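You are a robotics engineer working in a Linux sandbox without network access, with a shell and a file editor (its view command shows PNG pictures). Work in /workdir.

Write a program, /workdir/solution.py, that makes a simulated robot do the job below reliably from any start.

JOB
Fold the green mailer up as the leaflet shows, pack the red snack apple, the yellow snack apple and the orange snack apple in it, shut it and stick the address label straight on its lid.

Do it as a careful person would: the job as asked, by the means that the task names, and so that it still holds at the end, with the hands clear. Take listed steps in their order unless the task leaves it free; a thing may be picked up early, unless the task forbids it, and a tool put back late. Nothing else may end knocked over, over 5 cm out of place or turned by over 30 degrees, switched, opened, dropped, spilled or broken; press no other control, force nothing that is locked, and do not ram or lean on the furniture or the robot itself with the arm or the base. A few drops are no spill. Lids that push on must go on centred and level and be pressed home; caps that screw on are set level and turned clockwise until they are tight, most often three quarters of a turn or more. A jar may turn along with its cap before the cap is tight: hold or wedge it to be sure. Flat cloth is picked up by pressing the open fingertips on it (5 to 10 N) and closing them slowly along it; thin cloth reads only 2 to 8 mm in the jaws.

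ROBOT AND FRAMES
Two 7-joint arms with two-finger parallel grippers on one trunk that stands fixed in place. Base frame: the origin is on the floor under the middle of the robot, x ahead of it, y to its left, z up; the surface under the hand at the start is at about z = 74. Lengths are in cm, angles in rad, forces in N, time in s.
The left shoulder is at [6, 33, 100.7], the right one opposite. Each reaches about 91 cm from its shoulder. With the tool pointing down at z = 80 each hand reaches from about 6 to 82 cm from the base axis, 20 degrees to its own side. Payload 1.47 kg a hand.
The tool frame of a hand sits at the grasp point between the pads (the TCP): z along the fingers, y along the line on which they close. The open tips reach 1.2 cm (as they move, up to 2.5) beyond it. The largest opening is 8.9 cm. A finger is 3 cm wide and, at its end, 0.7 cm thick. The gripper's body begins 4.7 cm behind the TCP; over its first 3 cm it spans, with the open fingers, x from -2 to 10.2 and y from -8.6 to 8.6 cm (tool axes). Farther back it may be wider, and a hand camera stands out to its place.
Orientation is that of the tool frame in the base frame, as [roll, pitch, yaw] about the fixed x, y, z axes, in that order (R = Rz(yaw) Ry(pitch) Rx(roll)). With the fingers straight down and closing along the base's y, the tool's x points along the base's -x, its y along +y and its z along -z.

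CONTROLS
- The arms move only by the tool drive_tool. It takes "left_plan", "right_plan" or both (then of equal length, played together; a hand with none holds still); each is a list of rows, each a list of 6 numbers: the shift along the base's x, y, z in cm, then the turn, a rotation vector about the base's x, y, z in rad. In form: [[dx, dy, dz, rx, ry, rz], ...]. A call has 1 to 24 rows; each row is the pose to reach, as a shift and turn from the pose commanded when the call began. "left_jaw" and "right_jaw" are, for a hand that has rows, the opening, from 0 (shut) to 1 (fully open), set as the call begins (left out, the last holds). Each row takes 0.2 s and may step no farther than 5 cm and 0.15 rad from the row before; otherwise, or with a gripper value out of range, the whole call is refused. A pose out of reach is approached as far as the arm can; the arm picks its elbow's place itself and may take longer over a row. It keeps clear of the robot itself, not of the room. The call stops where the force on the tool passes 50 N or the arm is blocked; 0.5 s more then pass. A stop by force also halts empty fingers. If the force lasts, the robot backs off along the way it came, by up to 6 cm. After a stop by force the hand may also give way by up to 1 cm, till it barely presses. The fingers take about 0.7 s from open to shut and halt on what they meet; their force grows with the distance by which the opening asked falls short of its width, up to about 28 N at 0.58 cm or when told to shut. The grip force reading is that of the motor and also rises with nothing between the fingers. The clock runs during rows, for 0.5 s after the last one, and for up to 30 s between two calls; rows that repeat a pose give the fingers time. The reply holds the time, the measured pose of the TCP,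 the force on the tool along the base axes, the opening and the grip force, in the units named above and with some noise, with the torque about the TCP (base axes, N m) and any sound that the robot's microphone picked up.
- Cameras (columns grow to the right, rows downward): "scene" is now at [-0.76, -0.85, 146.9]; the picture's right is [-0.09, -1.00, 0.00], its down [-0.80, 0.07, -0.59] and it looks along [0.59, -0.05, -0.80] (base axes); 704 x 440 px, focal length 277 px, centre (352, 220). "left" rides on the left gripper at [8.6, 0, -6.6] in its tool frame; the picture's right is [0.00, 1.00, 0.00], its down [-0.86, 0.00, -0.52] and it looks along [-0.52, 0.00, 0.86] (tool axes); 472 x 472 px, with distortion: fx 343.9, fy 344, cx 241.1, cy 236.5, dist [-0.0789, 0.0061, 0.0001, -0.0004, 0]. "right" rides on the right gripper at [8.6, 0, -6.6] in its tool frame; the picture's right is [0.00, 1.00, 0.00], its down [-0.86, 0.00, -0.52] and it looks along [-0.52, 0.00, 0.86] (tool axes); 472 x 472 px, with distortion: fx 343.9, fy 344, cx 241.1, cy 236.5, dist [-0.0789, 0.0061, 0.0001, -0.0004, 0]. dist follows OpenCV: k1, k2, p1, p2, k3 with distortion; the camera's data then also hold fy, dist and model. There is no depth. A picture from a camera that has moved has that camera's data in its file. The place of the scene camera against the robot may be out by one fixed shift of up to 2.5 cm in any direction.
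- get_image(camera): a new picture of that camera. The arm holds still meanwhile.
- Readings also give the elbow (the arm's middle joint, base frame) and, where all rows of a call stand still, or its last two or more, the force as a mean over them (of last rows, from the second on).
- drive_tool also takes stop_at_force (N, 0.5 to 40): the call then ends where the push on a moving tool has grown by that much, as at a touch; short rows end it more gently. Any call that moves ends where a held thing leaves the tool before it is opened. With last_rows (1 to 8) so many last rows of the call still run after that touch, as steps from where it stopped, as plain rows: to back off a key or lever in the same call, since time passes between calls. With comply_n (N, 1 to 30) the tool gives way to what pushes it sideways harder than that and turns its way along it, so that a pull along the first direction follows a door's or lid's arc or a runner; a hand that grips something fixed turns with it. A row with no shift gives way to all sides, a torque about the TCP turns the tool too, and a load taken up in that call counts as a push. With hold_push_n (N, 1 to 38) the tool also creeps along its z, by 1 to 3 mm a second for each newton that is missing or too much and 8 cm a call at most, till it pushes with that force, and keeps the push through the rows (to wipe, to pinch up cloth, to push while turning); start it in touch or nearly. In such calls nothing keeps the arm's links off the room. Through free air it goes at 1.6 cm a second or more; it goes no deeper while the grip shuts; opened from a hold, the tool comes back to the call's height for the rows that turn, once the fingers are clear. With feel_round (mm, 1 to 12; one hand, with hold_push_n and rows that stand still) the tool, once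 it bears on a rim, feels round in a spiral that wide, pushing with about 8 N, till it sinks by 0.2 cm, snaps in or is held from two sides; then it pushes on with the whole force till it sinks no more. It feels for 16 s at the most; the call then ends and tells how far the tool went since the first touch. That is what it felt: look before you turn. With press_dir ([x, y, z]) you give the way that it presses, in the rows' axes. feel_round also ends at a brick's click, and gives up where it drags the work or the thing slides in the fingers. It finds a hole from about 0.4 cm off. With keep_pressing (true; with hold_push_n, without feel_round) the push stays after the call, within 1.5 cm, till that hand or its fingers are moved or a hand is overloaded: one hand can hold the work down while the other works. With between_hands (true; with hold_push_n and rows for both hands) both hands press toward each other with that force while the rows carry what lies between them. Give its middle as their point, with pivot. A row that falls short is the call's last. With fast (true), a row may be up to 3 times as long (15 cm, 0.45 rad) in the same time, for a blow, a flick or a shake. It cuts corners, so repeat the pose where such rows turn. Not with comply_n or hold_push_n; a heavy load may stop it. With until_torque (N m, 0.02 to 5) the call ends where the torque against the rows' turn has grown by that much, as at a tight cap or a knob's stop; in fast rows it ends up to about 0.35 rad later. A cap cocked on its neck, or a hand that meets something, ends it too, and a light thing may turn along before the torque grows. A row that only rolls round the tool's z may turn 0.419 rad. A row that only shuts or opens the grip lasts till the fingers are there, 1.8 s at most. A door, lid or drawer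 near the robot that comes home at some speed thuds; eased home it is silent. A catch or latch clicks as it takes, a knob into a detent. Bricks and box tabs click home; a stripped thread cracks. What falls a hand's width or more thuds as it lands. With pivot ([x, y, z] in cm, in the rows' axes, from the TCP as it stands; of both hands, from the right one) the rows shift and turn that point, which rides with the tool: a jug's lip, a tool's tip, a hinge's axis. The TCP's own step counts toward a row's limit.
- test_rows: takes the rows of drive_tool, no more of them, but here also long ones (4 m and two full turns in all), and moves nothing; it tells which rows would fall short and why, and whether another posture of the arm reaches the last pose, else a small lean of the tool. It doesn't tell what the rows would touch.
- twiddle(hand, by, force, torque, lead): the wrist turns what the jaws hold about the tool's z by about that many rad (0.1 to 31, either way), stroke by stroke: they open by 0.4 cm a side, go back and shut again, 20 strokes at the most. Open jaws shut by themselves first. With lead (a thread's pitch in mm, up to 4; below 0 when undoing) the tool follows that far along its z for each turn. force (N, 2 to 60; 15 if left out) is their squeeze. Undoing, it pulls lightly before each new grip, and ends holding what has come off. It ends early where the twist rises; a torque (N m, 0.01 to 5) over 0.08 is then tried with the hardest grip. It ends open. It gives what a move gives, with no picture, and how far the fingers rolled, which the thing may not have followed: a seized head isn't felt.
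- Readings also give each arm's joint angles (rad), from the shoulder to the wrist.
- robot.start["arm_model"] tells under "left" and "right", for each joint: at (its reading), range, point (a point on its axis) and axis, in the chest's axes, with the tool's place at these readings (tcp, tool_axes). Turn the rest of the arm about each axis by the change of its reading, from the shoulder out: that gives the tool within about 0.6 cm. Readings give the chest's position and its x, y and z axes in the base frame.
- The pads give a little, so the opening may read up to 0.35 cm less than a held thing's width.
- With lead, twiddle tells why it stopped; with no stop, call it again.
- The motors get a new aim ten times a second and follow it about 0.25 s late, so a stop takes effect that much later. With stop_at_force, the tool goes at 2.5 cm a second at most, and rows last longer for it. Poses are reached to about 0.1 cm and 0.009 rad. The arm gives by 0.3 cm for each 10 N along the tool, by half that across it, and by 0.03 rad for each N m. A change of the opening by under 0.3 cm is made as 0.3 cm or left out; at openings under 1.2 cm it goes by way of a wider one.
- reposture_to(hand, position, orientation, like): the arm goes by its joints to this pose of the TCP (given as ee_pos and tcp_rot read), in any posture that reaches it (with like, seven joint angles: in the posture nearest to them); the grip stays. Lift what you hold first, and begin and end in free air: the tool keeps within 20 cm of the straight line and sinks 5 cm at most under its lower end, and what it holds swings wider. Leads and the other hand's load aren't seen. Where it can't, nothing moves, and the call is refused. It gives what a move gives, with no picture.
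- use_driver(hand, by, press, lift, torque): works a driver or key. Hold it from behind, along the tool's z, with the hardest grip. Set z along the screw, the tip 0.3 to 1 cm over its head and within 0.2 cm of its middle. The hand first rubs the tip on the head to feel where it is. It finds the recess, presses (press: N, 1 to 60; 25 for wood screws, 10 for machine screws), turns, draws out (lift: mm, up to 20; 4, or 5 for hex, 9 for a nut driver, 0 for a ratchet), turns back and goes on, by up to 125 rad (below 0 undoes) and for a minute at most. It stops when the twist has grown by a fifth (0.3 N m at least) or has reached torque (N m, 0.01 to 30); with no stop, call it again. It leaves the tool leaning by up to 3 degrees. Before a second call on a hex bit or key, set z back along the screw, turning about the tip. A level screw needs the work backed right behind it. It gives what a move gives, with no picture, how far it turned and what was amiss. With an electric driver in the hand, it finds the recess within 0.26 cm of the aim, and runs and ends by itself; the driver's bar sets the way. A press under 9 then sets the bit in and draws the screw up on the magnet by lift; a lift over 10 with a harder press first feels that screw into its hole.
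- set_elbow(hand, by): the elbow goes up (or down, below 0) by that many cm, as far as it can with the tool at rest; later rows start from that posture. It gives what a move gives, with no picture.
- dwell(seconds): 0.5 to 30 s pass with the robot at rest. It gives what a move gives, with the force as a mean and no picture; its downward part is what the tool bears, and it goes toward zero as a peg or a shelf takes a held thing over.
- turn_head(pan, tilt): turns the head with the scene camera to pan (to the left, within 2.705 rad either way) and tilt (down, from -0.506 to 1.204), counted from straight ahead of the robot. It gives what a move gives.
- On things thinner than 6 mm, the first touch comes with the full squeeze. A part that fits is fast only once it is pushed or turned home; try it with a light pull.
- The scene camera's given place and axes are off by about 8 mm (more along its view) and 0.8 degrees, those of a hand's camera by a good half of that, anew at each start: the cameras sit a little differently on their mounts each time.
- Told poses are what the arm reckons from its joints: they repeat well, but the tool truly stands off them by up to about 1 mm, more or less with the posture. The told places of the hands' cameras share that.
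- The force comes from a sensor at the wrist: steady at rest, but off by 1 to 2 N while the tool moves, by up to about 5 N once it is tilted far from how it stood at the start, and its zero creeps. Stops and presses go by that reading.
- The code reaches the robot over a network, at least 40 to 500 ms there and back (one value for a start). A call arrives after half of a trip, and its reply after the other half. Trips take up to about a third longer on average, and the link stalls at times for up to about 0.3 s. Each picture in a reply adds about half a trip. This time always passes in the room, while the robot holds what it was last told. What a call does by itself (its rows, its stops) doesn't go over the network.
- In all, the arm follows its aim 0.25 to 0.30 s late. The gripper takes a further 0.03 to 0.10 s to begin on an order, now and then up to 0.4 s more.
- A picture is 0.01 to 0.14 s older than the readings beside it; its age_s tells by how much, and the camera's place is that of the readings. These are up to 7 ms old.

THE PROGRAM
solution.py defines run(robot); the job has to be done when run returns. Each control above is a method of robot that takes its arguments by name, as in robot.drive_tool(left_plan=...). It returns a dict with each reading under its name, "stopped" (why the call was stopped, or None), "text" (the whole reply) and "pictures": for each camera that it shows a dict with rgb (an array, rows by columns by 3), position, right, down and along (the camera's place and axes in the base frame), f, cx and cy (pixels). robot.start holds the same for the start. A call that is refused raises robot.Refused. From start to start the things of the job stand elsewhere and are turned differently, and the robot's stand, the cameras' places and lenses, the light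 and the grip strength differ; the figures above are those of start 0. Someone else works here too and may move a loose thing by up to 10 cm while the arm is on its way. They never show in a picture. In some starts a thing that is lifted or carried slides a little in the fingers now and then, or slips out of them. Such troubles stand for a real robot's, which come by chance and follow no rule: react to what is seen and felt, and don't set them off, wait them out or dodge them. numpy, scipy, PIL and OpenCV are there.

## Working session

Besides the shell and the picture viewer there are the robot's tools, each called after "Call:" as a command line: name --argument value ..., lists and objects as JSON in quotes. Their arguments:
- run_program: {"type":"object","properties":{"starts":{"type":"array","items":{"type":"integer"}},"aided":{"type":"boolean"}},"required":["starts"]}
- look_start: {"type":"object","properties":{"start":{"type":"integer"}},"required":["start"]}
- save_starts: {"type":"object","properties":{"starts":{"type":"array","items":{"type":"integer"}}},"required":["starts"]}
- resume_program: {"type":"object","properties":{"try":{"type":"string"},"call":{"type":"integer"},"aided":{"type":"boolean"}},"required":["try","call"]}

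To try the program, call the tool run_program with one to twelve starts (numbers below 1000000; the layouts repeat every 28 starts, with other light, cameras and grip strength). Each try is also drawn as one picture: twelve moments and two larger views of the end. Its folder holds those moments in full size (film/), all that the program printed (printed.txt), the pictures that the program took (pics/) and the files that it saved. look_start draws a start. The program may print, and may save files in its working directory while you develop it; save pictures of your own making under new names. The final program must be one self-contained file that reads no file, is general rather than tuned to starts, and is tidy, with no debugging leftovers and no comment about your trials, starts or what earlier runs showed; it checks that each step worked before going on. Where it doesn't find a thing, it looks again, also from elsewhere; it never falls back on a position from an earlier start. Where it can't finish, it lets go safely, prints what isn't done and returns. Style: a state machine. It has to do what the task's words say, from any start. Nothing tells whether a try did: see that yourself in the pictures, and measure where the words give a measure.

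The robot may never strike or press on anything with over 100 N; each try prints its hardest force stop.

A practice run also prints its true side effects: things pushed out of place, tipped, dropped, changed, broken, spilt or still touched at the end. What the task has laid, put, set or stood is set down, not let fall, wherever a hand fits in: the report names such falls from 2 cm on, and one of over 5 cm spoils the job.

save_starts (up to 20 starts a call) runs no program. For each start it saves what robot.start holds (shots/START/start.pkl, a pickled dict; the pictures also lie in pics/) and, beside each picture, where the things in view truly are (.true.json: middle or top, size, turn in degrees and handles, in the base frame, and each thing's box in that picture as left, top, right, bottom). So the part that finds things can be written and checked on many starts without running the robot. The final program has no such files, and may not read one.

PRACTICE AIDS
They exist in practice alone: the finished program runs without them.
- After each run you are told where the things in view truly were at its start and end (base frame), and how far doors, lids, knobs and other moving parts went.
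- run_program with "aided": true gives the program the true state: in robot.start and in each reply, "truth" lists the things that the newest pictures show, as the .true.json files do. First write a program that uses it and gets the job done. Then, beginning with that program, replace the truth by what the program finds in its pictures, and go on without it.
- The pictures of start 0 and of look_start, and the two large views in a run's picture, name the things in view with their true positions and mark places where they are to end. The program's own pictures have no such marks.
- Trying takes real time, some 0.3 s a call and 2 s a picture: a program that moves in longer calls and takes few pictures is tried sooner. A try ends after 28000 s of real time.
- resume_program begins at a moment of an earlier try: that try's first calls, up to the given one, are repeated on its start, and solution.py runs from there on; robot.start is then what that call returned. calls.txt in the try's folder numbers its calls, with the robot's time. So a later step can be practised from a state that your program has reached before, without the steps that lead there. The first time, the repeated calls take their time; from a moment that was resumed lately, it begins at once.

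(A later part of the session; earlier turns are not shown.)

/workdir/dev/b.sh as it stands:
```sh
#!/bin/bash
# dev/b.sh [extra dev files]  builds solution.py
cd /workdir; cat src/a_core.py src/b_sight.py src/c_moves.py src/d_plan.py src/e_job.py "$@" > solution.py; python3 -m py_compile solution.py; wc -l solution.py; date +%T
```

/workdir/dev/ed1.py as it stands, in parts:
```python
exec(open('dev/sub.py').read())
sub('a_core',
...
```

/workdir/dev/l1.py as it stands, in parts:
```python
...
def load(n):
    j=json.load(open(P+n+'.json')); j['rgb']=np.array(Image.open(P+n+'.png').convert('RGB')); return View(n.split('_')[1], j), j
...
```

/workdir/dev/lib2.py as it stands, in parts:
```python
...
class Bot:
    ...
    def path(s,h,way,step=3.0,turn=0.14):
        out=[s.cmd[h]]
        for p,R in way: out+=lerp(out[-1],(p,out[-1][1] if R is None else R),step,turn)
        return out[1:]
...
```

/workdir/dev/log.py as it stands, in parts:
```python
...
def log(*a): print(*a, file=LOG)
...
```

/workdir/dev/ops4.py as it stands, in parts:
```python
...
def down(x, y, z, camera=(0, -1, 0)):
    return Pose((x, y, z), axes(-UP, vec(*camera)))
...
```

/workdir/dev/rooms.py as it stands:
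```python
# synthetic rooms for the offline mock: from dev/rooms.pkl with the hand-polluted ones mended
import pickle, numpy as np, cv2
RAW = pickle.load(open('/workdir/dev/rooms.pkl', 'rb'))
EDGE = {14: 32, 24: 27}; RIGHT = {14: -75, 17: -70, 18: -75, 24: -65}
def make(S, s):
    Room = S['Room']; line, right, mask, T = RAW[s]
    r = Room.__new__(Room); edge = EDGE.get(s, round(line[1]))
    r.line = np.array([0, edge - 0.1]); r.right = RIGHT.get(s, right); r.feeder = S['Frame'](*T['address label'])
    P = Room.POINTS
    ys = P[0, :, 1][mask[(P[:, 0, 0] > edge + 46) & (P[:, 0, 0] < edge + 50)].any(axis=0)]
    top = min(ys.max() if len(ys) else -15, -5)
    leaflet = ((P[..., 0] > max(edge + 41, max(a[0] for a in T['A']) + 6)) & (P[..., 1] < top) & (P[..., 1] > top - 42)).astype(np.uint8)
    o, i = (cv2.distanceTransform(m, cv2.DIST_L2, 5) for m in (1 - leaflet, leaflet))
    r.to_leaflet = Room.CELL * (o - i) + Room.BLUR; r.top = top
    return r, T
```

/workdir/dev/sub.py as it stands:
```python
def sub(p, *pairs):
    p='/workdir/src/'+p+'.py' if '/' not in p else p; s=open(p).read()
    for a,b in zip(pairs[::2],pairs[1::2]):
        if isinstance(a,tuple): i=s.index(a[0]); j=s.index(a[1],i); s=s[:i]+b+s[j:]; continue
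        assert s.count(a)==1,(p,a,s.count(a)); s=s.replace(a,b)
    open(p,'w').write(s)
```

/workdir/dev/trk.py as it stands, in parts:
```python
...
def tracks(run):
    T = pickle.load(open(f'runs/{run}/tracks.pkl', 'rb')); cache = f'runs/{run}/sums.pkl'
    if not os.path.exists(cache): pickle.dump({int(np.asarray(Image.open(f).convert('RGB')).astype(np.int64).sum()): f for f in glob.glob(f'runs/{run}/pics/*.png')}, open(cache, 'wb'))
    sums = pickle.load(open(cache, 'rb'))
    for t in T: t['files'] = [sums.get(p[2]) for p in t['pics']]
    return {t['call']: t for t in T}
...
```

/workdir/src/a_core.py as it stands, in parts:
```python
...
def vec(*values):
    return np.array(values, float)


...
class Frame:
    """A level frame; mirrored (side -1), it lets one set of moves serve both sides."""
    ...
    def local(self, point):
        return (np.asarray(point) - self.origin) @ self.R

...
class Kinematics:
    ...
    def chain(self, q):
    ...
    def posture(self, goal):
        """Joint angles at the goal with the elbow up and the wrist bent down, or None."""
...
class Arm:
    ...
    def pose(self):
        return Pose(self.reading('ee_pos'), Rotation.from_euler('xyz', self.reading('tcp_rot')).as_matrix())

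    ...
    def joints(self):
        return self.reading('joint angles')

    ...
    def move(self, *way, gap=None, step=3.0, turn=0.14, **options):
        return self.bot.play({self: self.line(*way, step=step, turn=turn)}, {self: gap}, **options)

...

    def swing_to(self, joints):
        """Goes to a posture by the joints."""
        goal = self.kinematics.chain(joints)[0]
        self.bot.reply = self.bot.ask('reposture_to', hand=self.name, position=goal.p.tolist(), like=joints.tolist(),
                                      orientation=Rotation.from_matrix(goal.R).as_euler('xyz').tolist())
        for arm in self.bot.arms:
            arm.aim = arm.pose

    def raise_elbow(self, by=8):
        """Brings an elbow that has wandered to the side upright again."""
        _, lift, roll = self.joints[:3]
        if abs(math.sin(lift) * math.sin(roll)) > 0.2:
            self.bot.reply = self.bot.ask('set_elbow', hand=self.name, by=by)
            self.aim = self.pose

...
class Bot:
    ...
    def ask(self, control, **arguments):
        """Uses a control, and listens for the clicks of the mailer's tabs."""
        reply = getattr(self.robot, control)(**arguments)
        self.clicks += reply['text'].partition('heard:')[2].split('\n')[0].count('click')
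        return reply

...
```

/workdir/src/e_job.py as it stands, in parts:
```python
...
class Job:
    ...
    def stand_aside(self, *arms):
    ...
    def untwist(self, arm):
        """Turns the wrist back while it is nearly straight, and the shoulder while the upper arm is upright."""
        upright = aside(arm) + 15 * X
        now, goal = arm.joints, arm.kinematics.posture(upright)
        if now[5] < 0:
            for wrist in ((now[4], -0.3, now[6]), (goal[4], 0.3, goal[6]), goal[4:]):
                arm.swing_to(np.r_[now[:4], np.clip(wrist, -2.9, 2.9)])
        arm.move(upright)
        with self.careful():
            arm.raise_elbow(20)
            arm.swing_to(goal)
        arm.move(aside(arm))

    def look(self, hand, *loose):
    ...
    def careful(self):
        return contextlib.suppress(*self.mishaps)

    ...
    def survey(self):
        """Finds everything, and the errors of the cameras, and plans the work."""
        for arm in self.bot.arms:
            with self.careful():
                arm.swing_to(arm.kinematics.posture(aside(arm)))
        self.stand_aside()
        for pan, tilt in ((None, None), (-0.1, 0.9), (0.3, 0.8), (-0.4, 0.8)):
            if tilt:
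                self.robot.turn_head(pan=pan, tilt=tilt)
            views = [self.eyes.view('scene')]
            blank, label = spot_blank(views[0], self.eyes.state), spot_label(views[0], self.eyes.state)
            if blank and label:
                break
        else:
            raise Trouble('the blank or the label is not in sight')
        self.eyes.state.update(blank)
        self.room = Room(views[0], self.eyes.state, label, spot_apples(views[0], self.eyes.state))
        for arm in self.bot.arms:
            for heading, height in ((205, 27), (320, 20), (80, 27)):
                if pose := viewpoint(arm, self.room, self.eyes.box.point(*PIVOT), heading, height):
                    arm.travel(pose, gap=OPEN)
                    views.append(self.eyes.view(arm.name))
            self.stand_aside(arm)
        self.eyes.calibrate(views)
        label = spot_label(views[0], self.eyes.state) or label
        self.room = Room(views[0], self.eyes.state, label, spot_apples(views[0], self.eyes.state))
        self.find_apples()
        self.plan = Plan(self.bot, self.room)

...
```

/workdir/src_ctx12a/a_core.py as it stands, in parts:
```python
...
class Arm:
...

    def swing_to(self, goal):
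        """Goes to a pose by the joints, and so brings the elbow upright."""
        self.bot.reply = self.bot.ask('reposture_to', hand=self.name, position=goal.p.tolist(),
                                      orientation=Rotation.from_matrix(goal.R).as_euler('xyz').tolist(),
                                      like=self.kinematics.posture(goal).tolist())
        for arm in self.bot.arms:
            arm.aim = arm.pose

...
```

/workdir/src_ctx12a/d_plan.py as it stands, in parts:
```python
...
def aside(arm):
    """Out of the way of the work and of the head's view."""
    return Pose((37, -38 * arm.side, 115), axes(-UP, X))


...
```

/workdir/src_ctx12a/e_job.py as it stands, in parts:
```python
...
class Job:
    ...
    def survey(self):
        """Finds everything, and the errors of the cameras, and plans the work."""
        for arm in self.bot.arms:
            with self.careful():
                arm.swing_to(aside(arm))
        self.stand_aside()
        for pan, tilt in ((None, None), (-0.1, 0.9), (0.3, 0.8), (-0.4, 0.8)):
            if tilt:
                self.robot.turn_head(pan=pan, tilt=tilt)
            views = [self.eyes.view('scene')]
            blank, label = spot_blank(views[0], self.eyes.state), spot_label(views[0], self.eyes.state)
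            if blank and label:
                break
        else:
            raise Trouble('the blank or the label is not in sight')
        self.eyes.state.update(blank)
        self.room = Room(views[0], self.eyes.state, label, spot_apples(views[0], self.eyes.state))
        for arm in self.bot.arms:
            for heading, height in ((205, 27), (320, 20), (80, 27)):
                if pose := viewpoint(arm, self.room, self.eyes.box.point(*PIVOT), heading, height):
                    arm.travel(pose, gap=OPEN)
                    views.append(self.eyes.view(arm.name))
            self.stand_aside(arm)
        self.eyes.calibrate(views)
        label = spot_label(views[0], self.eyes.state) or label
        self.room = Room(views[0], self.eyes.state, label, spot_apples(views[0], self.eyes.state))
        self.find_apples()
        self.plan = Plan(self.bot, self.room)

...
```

```bash
cd /workdir; cut -c1-200 runs/064_start102/log.txt
```

```text
  1 3s reposture_to l [37.01 38.   39.78] F[0 0 0] g8.9 J[-0.2 -0.5  0.   2.  -0.   1.7 -0.2] E[ -3  32 129]
  2 7s reposture_to r [ 36.98 -38.    39.75] F[0 0 0] g8.9 J[-0.2 -0.5  0.   2.   0.   1.7 -0.2] E[ -4 -31 129]
  3 10s reposture_to l [56.15 40.98 67.75] F[ 0 -1  1] g8.9 J[-0.2 -0.5 -0.   2.  -0.   0.3 -0.1] E[ -3  32 129]
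  4 13s reposture_to l [52.39 43.99 53.35] F[ 0 -1  2] g8.9 J[-0.1 -0.5 -0.   2.   2.7 -0.3 -2.7] E[ -4  32 129]
  5 16s SETUP L [24.84 45.33 40.63] F[0 0 0] g8.9 J[ 0.1 -0.5 -0.1  2.   2.7 -1.5 -2.6] E[ -4  34 129]
  6 18s SETUP L [37.02 37.98 39.74] F[0 0 0] g8.9 J[ 1.5 -0.2 -1.4  1.5  2.9 -1.6 -3.1] E[ 11  38 130]
FLIPPED left [ 1.53 -0.21 -1.43  1.52  2.93 -1.65 -3.06] True
  7 21s reposture_to l [68.02 35.95 52.49] F[ 0 -1  1] g8.9 J[ 1.5 -0.2 -1.4  1.5  2.7 -0.3 -2.7] E[ 11  39 130]
  8 24s reposture_to l [71.39 34.99 67.21] F[ 0 -2  1] g8.9 J[ 1.5 -0.2 -1.4  1.5  0.   0.3 -0.1] E[ 11  38 130]
  9 27s reposture_to l [52.13 31.35 40.4 ] F[0 0 0] g8.9 J[ 1.5 -0.2 -1.4  1.5  0.   1.6 -0.1] E[ 11  38 130]
  10 28s SETUP/stand_aside/untwist L [51.99 37.95 39.84] F[0 0 0] g8.9 J[ 1.4 -0.1 -1.4  1.5 -0.1  1.6 -0. ] E[ 11  36 130]
  11 30s reposture_to l [51.98 38.04 39.75] F[0 0 0] g8.9 J[ 0.2 -0.  -0.3  1.5 -0.   1.6 -0.1] E[ 11  34 130]
  12 32s SETUP/stand_aside/untwist L [37.01 37.96 39.8 ] F[0 0 0] g8.9 J[ 0.1 -0.5 -0.2  2.  -0.1  1.7 -0. ] E[ -4  35 129]
AFTER left [ 0.14 -0.52 -0.2   1.99 -0.1   1.67 -0.04] False [ 37.01  37.96 115.01]
  13 35s reposture_to r [ 56.01 -40.93  67.61] F[-2  0 -1] g8.9 J[-0.2 -0.5 -0.   2.  -0.   0.3 -0.2] E[ -3 -32 129]
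  14 39s reposture_to r [ 53.45 -36.9   53.16] F[-2  0 -2] g8.9 J[-0.2 -0.5 -0.   2.  -2.7 -0.3  2.7] E[ -4 -31 129]
  15 42s SETUP R [ 27.48 -27.06  40.53] F[-1  0 -2] g8.9 J[-0.4 -0.5  0.1  2.  -2.7 -1.5  2.6] E[ -3 -28 129]
  16 44s SETUP R [ 36.96 -38.1   39.81] F[0 0 0] g8.9 J[-1.8 -0.1  1.5  1.5 -3.1 -1.6  2.9] E[ 12 -32 130]
FLIPPED right [-1.79 -0.09  1.52  1.51 -3.06 -1.63  2.88] True
  17 46s reposture_to r [ 67.42 -43.94  52.29] F[-2  0 -1] g8.9 J[-1.8 -0.1  1.5  1.5 -2.7 -0.3  2.7] E[ 12 -32 130]
  18 51s reposture_to r [ 70.36 -47.19  66.86] F[-2  0 -1] g8.9 J[-1.8 -0.1  1.5  1.5 -0.1  0.3 -0.1] E[ 12 -32 130]
  19 53s reposture_to r [ 51.22 -44.29  39.94] F[0 0 0] g8.9 J[-1.8 -0.   1.5  1.5 -0.   1.6 -0.1] E[ 11 -33 130]
  20 54s SETUP/stand_aside/untwist R [ 51.91 -38.01  39.77] F[0 0 0] g8.9 J[-1.6 -0.1  1.4  1.5  0.1  1.6 -0.2] E[ 11 -31 130]
  21 57s reposture_to r [ 52.02 -38.04  39.79] F[0 0 0] g8.9 J[-0.5 -0.   0.4  1.5  0.   1.6 -0.1] E[ 11 -33 130]
  22 58s SETUP/stand_aside/untwist R [ 36.94 -37.96  39.77] F[0 0 0] g8.9 J[-0.5 -0.5  0.3  2.   0.1  1.7 -0.3] E[ -2 -26 128]
AFTER right [-0.54 -0.53  0.25  1.98  0.13  1.68 -0.31] False [ 36.94 -37.96 114.98]
  23 61s reposture_to l [56.22 38.87 68.02] F[ 0 -1  1] g8.9 J[ 0.1 -0.5 -0.2  2.  -0.1  0.3 -0. ] E[ -4  35 129]
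  24 65s reposture_to l [53.1  40.84 53.25] F[-1 -1  1] g8.9 J[ 0.2 -0.5 -0.2  2.   2.7 -0.3 -2.7] E[ -4  36 129]
  25 68s SETUP L [26.05 44.83 40.08] F[0 0 0] g8.9 J[ 0.3 -0.6 -0.3  2.   2.7 -1.5 -2.6] E[ -4  38 128]
  26 69s SETUP L [36.99 37.99 39.84] F[0 0 0] g8.9 J[ 1.5 -0.2 -1.4  1.5  2.9 -1.6 -3.1] E[ 11  39 129]
FLIPPED left [ 1.54 -0.21 -1.45  1.52  2.94 -1.65 -3.06] True
  27 75s reposture_to l [37.02 38.02 39.78] F[0 0 0] g8.9 J[-0.1 -0.5 -0.   2.  -0.   1.7 -0.1] E[ -4  32 129]
AFTER left [-0.13 -0.51 -0.02  1.99 -0.01  1.66 -0.15] False [ 37.02  38.03 114.99]
  28 78s reposture_to r [ 55.52 -43.73  68.08] F[-2  0  0] g8.9 J[-0.5 -0.5  0.3  2.   0.1  0.3 -0.3] E[ -2 -27 129]
  29 82s reposture_to r [ 53.17 -41.19  53.26] F[-2  0 -1] g8.9 J[-0.6 -0.5  0.2  2.  -2.7 -0.3  2.7] E[ -2 -26 128]
  30 85s SETUP R [ 29.07 -28.28  39.8 ] F[ 0  0 -2] g8.9 J[-0.7 -0.6  0.3  2.  -2.7 -1.5  2.6] E[ -1 -24 128]
  31 87s SETUP R [ 36.99 -37.99  39.84] F[0 0 0] g8.9 J[-1.8 -0.1  1.5  1.5 -3.1 -1.6  2.9] E[ 12 -32 130]
FLIPPED right [-1.8  -0.09  1.54  1.51 -3.06 -1.64  2.89] True
  32 93s reposture_to r [ 37.   -37.99  39.76] F[0 0 0] g8.9 J[-0.2 -0.5 -0.   2.   0.   1.7 -0.2] E[ -4 -32 129]
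AFTER right [-0.15 -0.51 -0.01  1.99  0.    1.66 -0.16] False [ 37.   -37.99 114.97]
== survey call 32 t=93 apples []
  33 93s pic scene view
END 33 92.9
```

```bash
cd /workdir; cat > dev/x.py <<'EOF'
exec(open('dev/sub.py').read())
sub('a_core', '''    def swing_to(self, joints):
        """Goes to a posture by the joints."""
        goal = self.kinematics.chain(joints)[0]
        self.bot.reply = self.bot.ask('reposture_to', hand=self.name, position=goal.p.tolist(), like=joints.tolist(),
                                      orientation=Rotation.from_matrix(goal.R).as_euler('xyz').tolist())
''', '''    def swing_to(self, goal):
        """Goes to a pose by the joints, and so brings the elbow upright and the wrist down."""
        self.bot.reply = self.bot.ask('reposture_to', hand=self.name, position=goal.p.tolist(),
                                      orientation=Rotation.from_matrix(goal.R).as_euler('xyz').tolist(),
                                      like=self.kinematics.posture(goal).tolist())
''')
sub('e_job', '''        """Turns the wrist back while it is nearly straight, and the shoulder while the upper arm is upright."""
        upright = aside(arm) + 15 * X
        now, goal = arm.joints, arm.kinematics.posture(upright)
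        if now[5] < 0:
            for wrist in ((now[4], -0.3, now[6]), (goal[4], 0.3, goal[6]), goal[4:]):
                arm.swing_to(np.r_[now[:4], np.clip(wrist, -2.9, 2.9)])
        arm.move(upright)
        with self.careful():
            arm.raise_elbow(20)
            arm.swing_to(goal)
        arm.move(aside(arm))
''', '''        """Turns shoulder and wrist back, if may be at a pose where the upper arm stands upright."""
        upright = aside(arm) + 15 * X
        with self.careful():
            arm.move(upright)
            arm.raise_elbow(20)
        with self.careful():
            arm.swing_to(upright)
        arm.move(aside(arm))
''', "arm.swing_to(arm.kinematics.posture(aside(arm)))", "arm.swing_to(aside(arm))")
EOF
python3 dev/x.py
cat > dev/r.py <<'EOF'
def SETUP(job, dev):
    def swing(arm, joints):
        goal = arm.kinematics.chain(joints)[0]
        job.bot.reply = job.bot.ask('reposture_to', hand=arm.name, position=goal.p.tolist(), like=joints.tolist(), orientation=Rotation.from_matrix(goal.R).as_euler('xyz').tolist())
        arm.aim = arm.pose
    for arm in job.bot.arms: arm.swing_to(aside(arm))
    for arm, s in ((job.left, 1), (job.right, -1)):
        q = arm.joints
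        with job.careful():
            for w in ((q[4], .3, q[6]), (2.9 * s, -.3, -2.9 * s)):
                swing(arm, np.r_[q[:4], w])
            q = arm.joints
            arm.move(*[arm.kinematics.chain(np.r_[q[:5], j6, q[6]])[0] for j6 in (-.6, -.9, -1.2, -1.5)])
            arm.move(aside(arm) + vec(0, 6 * arm.side, -5))
        log('FLIPPED', arm.name, arm.joints, arm.twisted)
        try: job.stand_aside(arm)
        except job.mishaps as e: log('FAILED', e)
        log('AFTER', arm.name, arm.joints, arm.twisted, arm.pose.p)
STOP_AT = ('survey',)
EOF
dev/b.sh dev/log.py dev/r.py
```

```text
2526 solution.py
23:49:49
```

Call:
run_program --starts '[102]' --aided true

```text
start 102: the program ran to its end; ended at 63 s after 21 calls; force stops 0; side effects: none; picture: runs/065_start102/film.png
truly, at the start (base frame, cm): green mailer middle [70.0, -12.4, 74.1], turned 82.0 degrees; snack apple middle [37.7, -45.4, 76.5], turned 63.0 degrees; green mailer inside top [69.6, -12.4, 74.3], turned 82.0 degrees; snack apple middle [54.8, -51.9, 76.6], turned -42.0 degrees; snack apple middle [52.5, -40.2, 76.6], turned 176.0 degrees; address label middle [41.8, 11.5, 81.5], turned -102.0 degrees; label feeder middle [45.0, 10.8, 77.7], turned -102.0 degrees; green mailer right lid wing middle [53.3, 1.9, 74.1], turned to 0.0 degrees (shut 90.0, open 0.0); green mailer tuck flap middle [42.9, -8.5, 74.1], turned to -0.0 degrees (shut 90.0, open 0.0); green mailer lid middle [51.7, -9.8, 74.1], turned to -0.0 degrees (shut 90.0, open 0.0); green mailer right back ear middle [62.7, 1.4, 74.1], turned to 0.0 degrees (shut 90.0, open 0.0); green mailer back wall middle [60.8, -11.1, 74.1], turned to -0.0 degrees (shut 90.0, open 0.0); green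 mailer left lid wing middle [50.0, -21.4, 74.1], turned to 0.0 degrees (shut 90.0, open 0.0); green mailer left back ear middle [59.1, -23.6, 74.1], turned to 0.0 degrees (shut 90.0, open 0.0); green mailer left inner wall middle [67.0, -33.5, 74.1], turned to 0.0 degrees (shut 90.0, open 0.0); green mailer right outer wall middle [72.0, 1.2, 74.1], turned to -0.0 degrees (shut 90.0, open 0.0)
truly, at the end (base frame, cm): green mailer middle [70.0, -12.4, 74.1], turned 82.0 degrees; snack apple middle [37.7, -45.4, 76.5], turned 63.0 degrees; green mailer inside top [69.6, -12.4, 74.3], turned 82.0 degrees; snack apple middle [54.8, -51.9, 76.6], turned -42.0 degrees; snack apple middle [52.5, -40.2, 76.6], turned 176.0 degrees; address label middle [41.8, 11.5, 81.5], turned -102.0 degrees
truly, parts that move: green mailer right lid wing turns from 90 (shut) to 0 (open) degrees: 0 at the start, 0 to 0 on the way, 0 at the end; green mailer tuck flap turns from 90 (shut) to 0 (open) degrees: -0 at the start, -0 to -0 on the way, -0 at the end; green mailer lid turns from 90 (shut) to 0 (open) degrees: -0 at the start, -0 to -0 on the way, -0 at the end; green mailer right back ear turns from 90 (shut) to 0 (open) degrees: 0 at the start, 0 to 0 on the way, 0 at the end; green mailer back wall turns from 90 (shut) to 0 (open) degrees: -0 at the start, -0 to -0 on the way, -0 at the end; green mailer left lid wing turns from 90 (shut) to 0 (open) degrees: 0 at the start, 0 to 0 on the way, 0 at the end; green mailer left back ear turns from 90 (shut) to 0 (open) degrees: 0 at the start, 0 to 0 on the way, 0 at the end; green mailer left inner wall turns from 90 (shut) to 0 (open) degrees: 0 at the start, 0 to 0 on the way, 0 at the end
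The mailer is folded, packed, shut and labelled.
```

```bash
cd /workdir; cut -c1-200 runs/065_start102/log.txt; cat dev/mockall.sh; cat dev/b.sh
```

```text
  1 3s reposture_to l [37.01 38.   39.78] F[0 0 0] g8.9 J[-0.2 -0.5  0.   2.  -0.   1.7 -0.2] E[ -3  32 129]
  2 7s reposture_to r [ 36.98 -38.    39.75] F[0 0 0] g8.9 J[-0.2 -0.5  0.   2.   0.   1.7 -0.2] E[ -4 -31 129]
  3 10s reposture_to l [56.15 40.96 67.81] F[ 0 -1  1] g8.9 J[-0.1 -0.5 -0.   2.  -0.   0.3 -0.1] E[ -3  32 129]
  4 13s reposture_to l [52.39 43.96 53.3 ] F[-1 -1  1] g8.9 J[-0.1 -0.5  0.   2.   2.7 -0.3 -2.7] E[ -4  32 129]
  5 16s SETUP L [24.76 45.73 40.8 ] F[0 0 0] g8.9 J[ 0.1 -0.5 -0.1  2.   2.7 -1.5 -2.6] E[ -4  34 129]
  6 19s SETUP L [36.99 32.02 34.83] F[0 0 0] g8.9 J[ 1.1 -0.1 -1.   1.7  3.1 -1.5 -3. ] E[ 10  35 130]
FLIPPED left [ 1.12 -0.1  -1.    1.72  3.06 -1.48 -3.01] True
  7 25s stand_aside/travel/travel L [37.42 37.64 44.54] F[ 0 -1  0] g8.9 J[ 1.6 -0.9 -0.8  1.6  2.5 -1.7 -2.8] E[ 10  54 122]
  8 26s stand_aside/travel/travel L [36.98 37.95 39.86] F[0 0 0] g8.9 J[ 1.6 -0.2 -1.4  1.5  2.9 -1.7 -3. ] E[ 11  39 129]
  9 27s SETUP/stand_aside/untwist L [39.25 37.99 39.88] F[0 0 0] g8.9 J[ 1.9 -0.2 -1.8  1.4  2.9 -1.7 -3. ] E[ 13  39 129]
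  10 33s reposture_to l [51.97 37.99 39.78] F[0 0 0] g8.9 J[ 0.1 -0.  -0.2  1.5 -0.   1.6 -0.1] E[ 11  34 130]
  11 35s SETUP/stand_aside/untwist L [37.07 38.   39.82] F[0 0 0] g8.9 J[ 0.  -0.5 -0.1  2.  -0.1  1.7 -0.1] E[ -4  34 129]
AFTER left [ 0.05 -0.51 -0.14  1.98 -0.07  1.66 -0.08] False [ 37.07  38.   115.03]
  12 37s reposture_to r [ 56.09 -41.02  67.59] F[-2  0 -1] g8.9 J[-0.2 -0.5 -0.   2.  -0.   0.3 -0.2] E[ -4 -32 129]
  13 41s reposture_to r [ 53.37 -36.99  53.16] F[-2 -1 -1] g8.9 J[-0.2 -0.5 -0.   2.  -2.7 -0.3  2.7] E[ -4 -31 129]
  14 44s SETUP R [ 27.59 -27.06  40.43] F[ 0  0 -1] g8.9 J[-0.4 -0.5  0.1  2.  -2.7 -1.5  2.6] E[ -3 -28 129]
  15 46s SETUP R [ 37.04 -31.98  34.84] F[0 0 0] g8.9 J[-1.2 -0.1  1.1  1.7 -3.  -1.5  3.1] E[ 10 -30 130]
FLIPPED right [-1.16 -0.1   1.09  1.71 -3.05 -1.49  3.06] True
  16 52s stand_aside/travel/travel R [ 37.42 -37.68  44.81] F[0 0 1] g8.9 J[-1.9 -1.   0.7  1.7 -2.4 -1.6  2.5] E[ 16 -12 120]
  17 54s stand_aside/travel/travel R [ 37.04 -37.9   39.81] F[1 0 0] g8.9 J[-1.9 -0.2  1.4  1.5 -2.9 -1.7  2.7] E[ 13 -29 129]
  18 55s SETUP/stand_aside/untwist R [ 40.95 -38.    39.77] F[0 0 0] g8.9 J[-2.8 -0.2  2.6  1.3 -3.1 -1.7  2.9] E[ 16 -33 129]
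  19 61s reposture_to r [ 51.96 -37.98  39.78] F[0 0 0] g8.9 J[-0.2 -0.   0.1  1.5  0.   1.6 -0.1] E[ 11 -34 130]
  20 62s SETUP/stand_aside/untwist R [ 37.03 -38.05  39.74] F[0 0 0] g8.9 J[-0.1 -0.5 -0.   2.  -0.   1.7 -0.1] E[ -4 -32 129]
AFTER right [-0.11 -0.51 -0.03  1.99 -0.02  1.66 -0.14] False [ 37.03 -38.05 114.95]
== survey call 20 t=62 apples []
  21 62s pic scene view
END 21 62.4
#!/bin/bash
cd /workdir; (python3 dev/mock2.py $(seq 0 2 27) > /tmp/m0.txt 2>&1 & python3 dev/mock2.py $(seq 1 2 27) > /tmp/m1.txt 2>&1; wait)
cat /tmp/m0.txt /tmp/m1.txt | sed -E 's/^ +back wall.*(close.*)/     \1/; s/: sim.*parks/ parks/; s/ cpu.*//' | tr -s ' ' | tr '\n' ' ' | sed 's/== /\n/g' | cut -c1-260; echo
#!/bin/bash
# dev/b.sh [extra dev files]  builds solution.py
cd /workdir; cat src/a_core.py src/b_sight.py src/c_moves.py src/d_plan.py src/e_job.py "$@" > solution.py; python3 -m py_compile solution.py; wc -l solution.py; date +%T
```

```bash
cd /workdir; sed -i 's/Turns shoulder and wrist back, if may be at a pose where the upper arm stands upright./Turns shoulder and wrist back, at a pose where the upper arm stands upright./' src/e_job.py
cat > dev/aps.py <<'EOF'
exec(open('/workdir/dev/trk.py').read())
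for run in sorted(glob.glob('runs/0[56][013]_*')):
    if not os.path.exists(run + '/tracks.pkl'): continue
    T = pickle.load(open(run + '/tracks.pkl', 'rb'))
    for t in T[::-1]:
        A, M = t['truth'].get('A'), t['truth'].get('M')
        if A and M and len(A) >= 3:
            F = Frame(M[0], M[1], M[3]); L = sorted({tuple(F.local(a).round(1).tolist()) for a in A})
            if all(abs(l[0]) < 10 and abs(l[1]) < 6 for l in L): print(run[5:], L); break
EOF
python3 dev/aps.py; grep -h TROUBLE runs/05[13]_*/log.txt runs/060_*/log.txt | cut -c1-110 | sort | uniq -c | sort -rn
```

```text
050_start14 [(-4.2, 1.3, 2.9), (-0.2, -2.8, 2.8), (3.6, 1.5, 2.9)]
050_start16 [(-3.9, 1.6, 2.9), (-0.1, -2.7, 2.8), (4.1, 1.4, 2.9)]
050_start2 [(-3.8, 1.4, 2.9), (0.0, -2.7, 2.9), (3.7, 1.3, 2.8)]
050_start24 [(-4.5, 1.6, 2.9), (-0.2, -2.4, 2.8), (3.8, 1.6, 2.9)]
050_start6 [(-4.4, 1.7, 2.9), (-0.5, -2.6, 2.8), (3.7, 1.7, 2.9)]
050_start8 [(-4.2, 1.3, 2.8), (-0.3, -2.8, 2.9), (3.7, 1.4, 2.9)]
050_start9 [(-4.3, 1.7, 2.8), (-0.6, -2.7, 2.9), (3.6, 1.4, 2.9)]
051_start32 [(-4.0, 1.4, 2.9), (0.1, -2.6, 2.8), (4.3, 1.6, 2.9)]
051_start33 [(-4.6, 1.4, 2.8), (-0.6, -2.7, 2.9), (3.6, 1.6, 2.9)]
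051_start39 [(-4.2, 1.3, 2.8), (-0.1, -2.6, 2.9), (3.9, 1.7, 2.9)]
051_start41 [(-4.7, 1.4, 2.8), (-0.7, -2.9, 2.9), (3.2, 1.3, 2.9)]
051_start44 [(-4.4, 1.5, 2.9), (-0.3, -2.8, 2.8), (3.8, 1.4, 2.9)]
051_start45 [(-4.4, 2.0, 2.9), (-0.2, -2.8, 2.8), (3.5, 1.5, 2.9)]
051_start46 [(-4.2, 1.7, 2.9), (-0.2, -2.5, 2.8), (3.7, 1.6, 2.9)]
051_start48 [(-4.4, 1.4, 2.9), (-0.5, -2.7, 2.9), (3.4, 1.2, 2.8)]
051_start49 [(-4.1, 1.6, 2.9), (0.0, -2.6, 2.8), (4.0, 1.6, 2.9)]
051_start50 [(-4.2, 1.6, 2.9), (-0.3, -2.6, 2.9), (3.8, 1.2, 2.8)]
051_start53 [(-4.2, 1.1, 2.9), (-0.0, -2.7, 2.8), (3.9, 1.4, 2.9)]
051_start54 [(-4.4, 1.4, 2.9), (-0.3, -2.8, 2.8), (3.7, 1.5, 2.9)]
053_start28 [(-4.2, 1.5, 2.8), (-0.4, -2.4, 2.9), (3.6, 1.6, 2.9)]
053_start29 [(-4.0, 1.6, 2.8), (0.4, -2.7, 2.9), (4.0, 1.5, 2.9)]
053_start31 [(-4.4, 1.7, 2.8), (-0.5, -2.1, 2.9), (3.5, 1.6, 2.9)]
053_start38 [(-4.5, 1.5, 2.8), (-0.5, -2.4, 2.9), (3.6, 1.5, 2.9)]
053_start40 [(-4.0, 1.7, 2.8), (-0.2, -2.9, 2.9), (3.7, 1.5, 2.9)]
053_start42 [(-4.0, 1.7, 2.8), (-0.4, -2.5, 2.9), (4.0, 1.6, 2.9)]
053_start47 [(-4.4, 1.4, 2.8), (-0.4, -2.6, 2.9), (3.8, 1.5, 2.9)]
053_start51 [(-4.3, 1.6, 2.8), (-0.3, -2.7, 2.9), (3.7, 1.6, 2.9)]
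053_start55 [(-4.1, 1.5, 2.8), (0.1, -2.8, 2.9), (3.7, 1.6, 2.9)]
060_start102 [(-4.4, 1.7, 2.8), (-0.3, -2.5, 2.9), (3.7, 1.4, 2.9)]
060_start57 [(-4.2, 1.6, 2.8), (0.3, -3.0, 2.9), (3.8, 1.5, 2.9)]
060_start58 [(-4.6, 1.4, 2.8), (-0.3, -2.7, 2.9), (3.8, 1.7, 2.9)]
060_start62 [(-3.9, 1.3, 2.8), (-0.1, -2.8, 2.9), (3.9, 1.6, 2.9)]
060_start63 [(-4.4, 1.2, 2.8), (-0.5, -2.7, 2.9), (3.7, 1.5, 2.9)]
060_start64 [(-4.4, 1.6, 2.8), (-0.4, -2.4, 2.9), (3.7, 1.6, 2.9)]
060_start70 [(-4.2, 1.6, 2.8), (-0.4, -2.6, 2.9), (3.6, 1.6, 2.9)]
060_start71 [(-4.5, 1.6, 2.8), (0.6, -2.7, 2.9), (3.9, 1.5, 2.9)]
060_start75 [(-4.1, 1.3, 2.8), (-0.1, -2.5, 2.9), (3.9, 1.4, 2.9)]
060_start79 [(-4.2, 1.4, 2.8), (-0.5, -2.6, 2.9), (3.2, 1.6, 2.9)]
060_start80 [(-4.1, 1.6, 2.8), (-0.2, -2.4, 2.9), (3.8, 1.6, 2.9)]
      6 TROUBLE right ears the mailer does not look as expected
      6 TROUBLE right ears the left arm cannot reach [71. 24. 92.]
      5 TROUBLE smooth the left arm fell short
      4 TROUBLE tuck the tuck panel stands at 36 degrees
      3 TROUBLE slide the blank did not follow the fingers
      3 TROUBLE shut the left arm cannot reach [64.  4. 89.]
      2 TROUBLE tuck the tuck panel stands at 35 degrees
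      2 TROUBLE slide the left arm fell short
      1 TROUBLE slide the right arm fell short
      1 TROUBLE slide the mailer does not look as expected
      1 TROUBLE shut the left arm cannot reach [65.  4. 89.]
      1 TROUBLE shut the left arm cannot reach [ 60. -13.  89.]
      1 TROUBLE pack an apple is not where it was
      1 TROUBLE pack an apple is missing
      1 TROUBLE left flap the mailer does not look as expected
      1 TROUBLE front wall stopped in row 9 (right hand): the force on the tool passed its limit at 50 N (the readings
      1 TROUBLE front wall stopped in row 7 (right hand): the force on the tool passed its limit at 50 N (the readings
      1 TROUBLE front wall stopped in row 10 (right hand): the force on the tool passed its limit at 50 N (the reading
      1 TROUBLE back wall the blank has been moved
```

View /workdir/runs/062_start102/film.png

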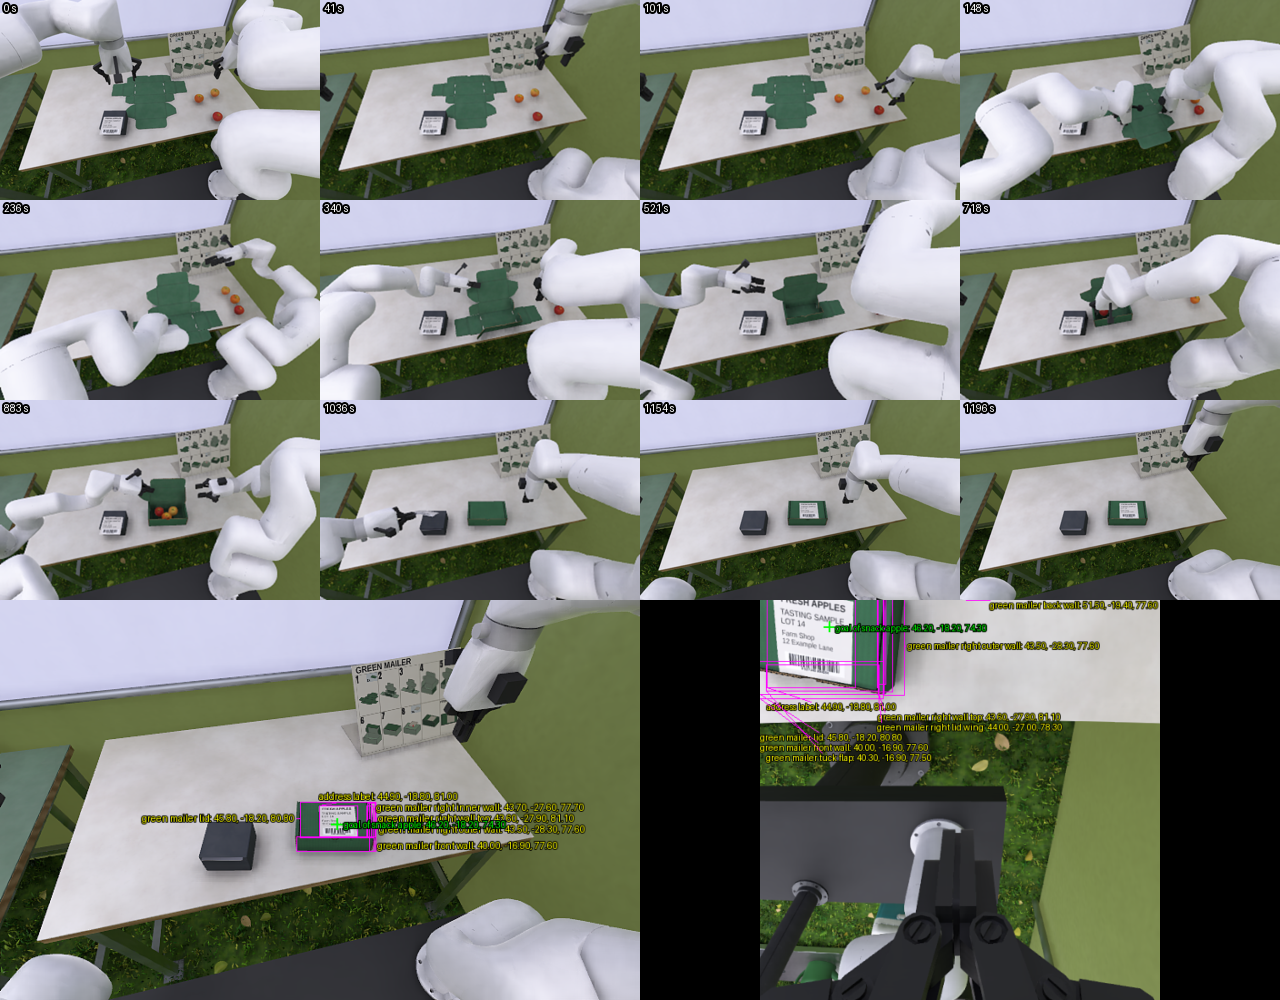

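```bash
cd /workdir; echo 'DEV_TRIES = None' > dev/r.py; dev/b.sh; (python3 dev/mock2.py 9 18 > /tmp/m0.txt 2>&1 & python3 dev/mock2.py 15 2 > /tmp/m1.txt 2>&1; wait); cat /tmp/m0.txt /tmp/m1.txt | cut -c1-250; dev/b.sh; cp -r src src_ctx13a; awk 'length>120' solution.py | wc -l; python3 -m pyflakes solution.py 2>&1 | head
```

```text
2401 solution.py
23:54:59
== 9: sim 957s calls 394 pics 142 parks 3 cpu 27s 
     back wallr(50,0) front walll(50,0) Rears(49,0) Lears(49,0) Lflap(49,0) Llatch(49,0) Rflap(49,0) Rlatch(49,0) pack(49,0) close(49,-6,-100)
     shut/look/lookout/travel/travel: r mailer 1.28
     stick/lay_label/dab: hands 3.69
     stick/lay_label: hands 3.60
== 18: sim 1019s calls 415 pics 153 parks 3 cpu 35s 
     back wallr(40,-22) front walll(40,-22) Rears(42,-24) Lears(39,-28) Lflap(54,-24,-110) Llatch(48,-16) Rflap(51,-10,-100) Rlatch(51,-10,-100) pack(48,-10) close(48,-12,-100)
     shut/look/lookout/travel/travel: r mailer 1.28
     stick/lay_label/dab: hands 3.69
     stick/lay_label: hands 3.60
     stick/lay_label: l room 0.54
== 15: sim 931s calls 383 pics 141 parks 2 cpu 27s 
     back wallr(50,0) front walll(50,0) Rears(49,0) Lears(49,0) Lflap(49,0) Llatch(49,0) Rflap(49,0) Rlatch(49,0) pack(49,0) close(49,-6,-100)
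     shut/look/lookout/travel/travel: r mailer 1.28
     stick/lay_label/dab: hands 3.69
     stick/lay_label: hands 3.60
== 2: sim 939s calls 385 pics 141 parks 2 cpu 35s 
     back wallr(35,-2) front walll(35,-2) Rears(48,0) Lears(48,-10) Lflap(48,-10) Llatch(48,-10) Rflap(48,0) Rlatch(48,0) pack(48,0) close(48,-8,-100)
     shut/look/lookout/travel/travel: r mailer 1.28
     stick/lay_label/dab: hands 3.69
     stick/lay_label: hands 3.60
2401 solution.py
23:56:02
0
python3.13: No module named pyflakes
```

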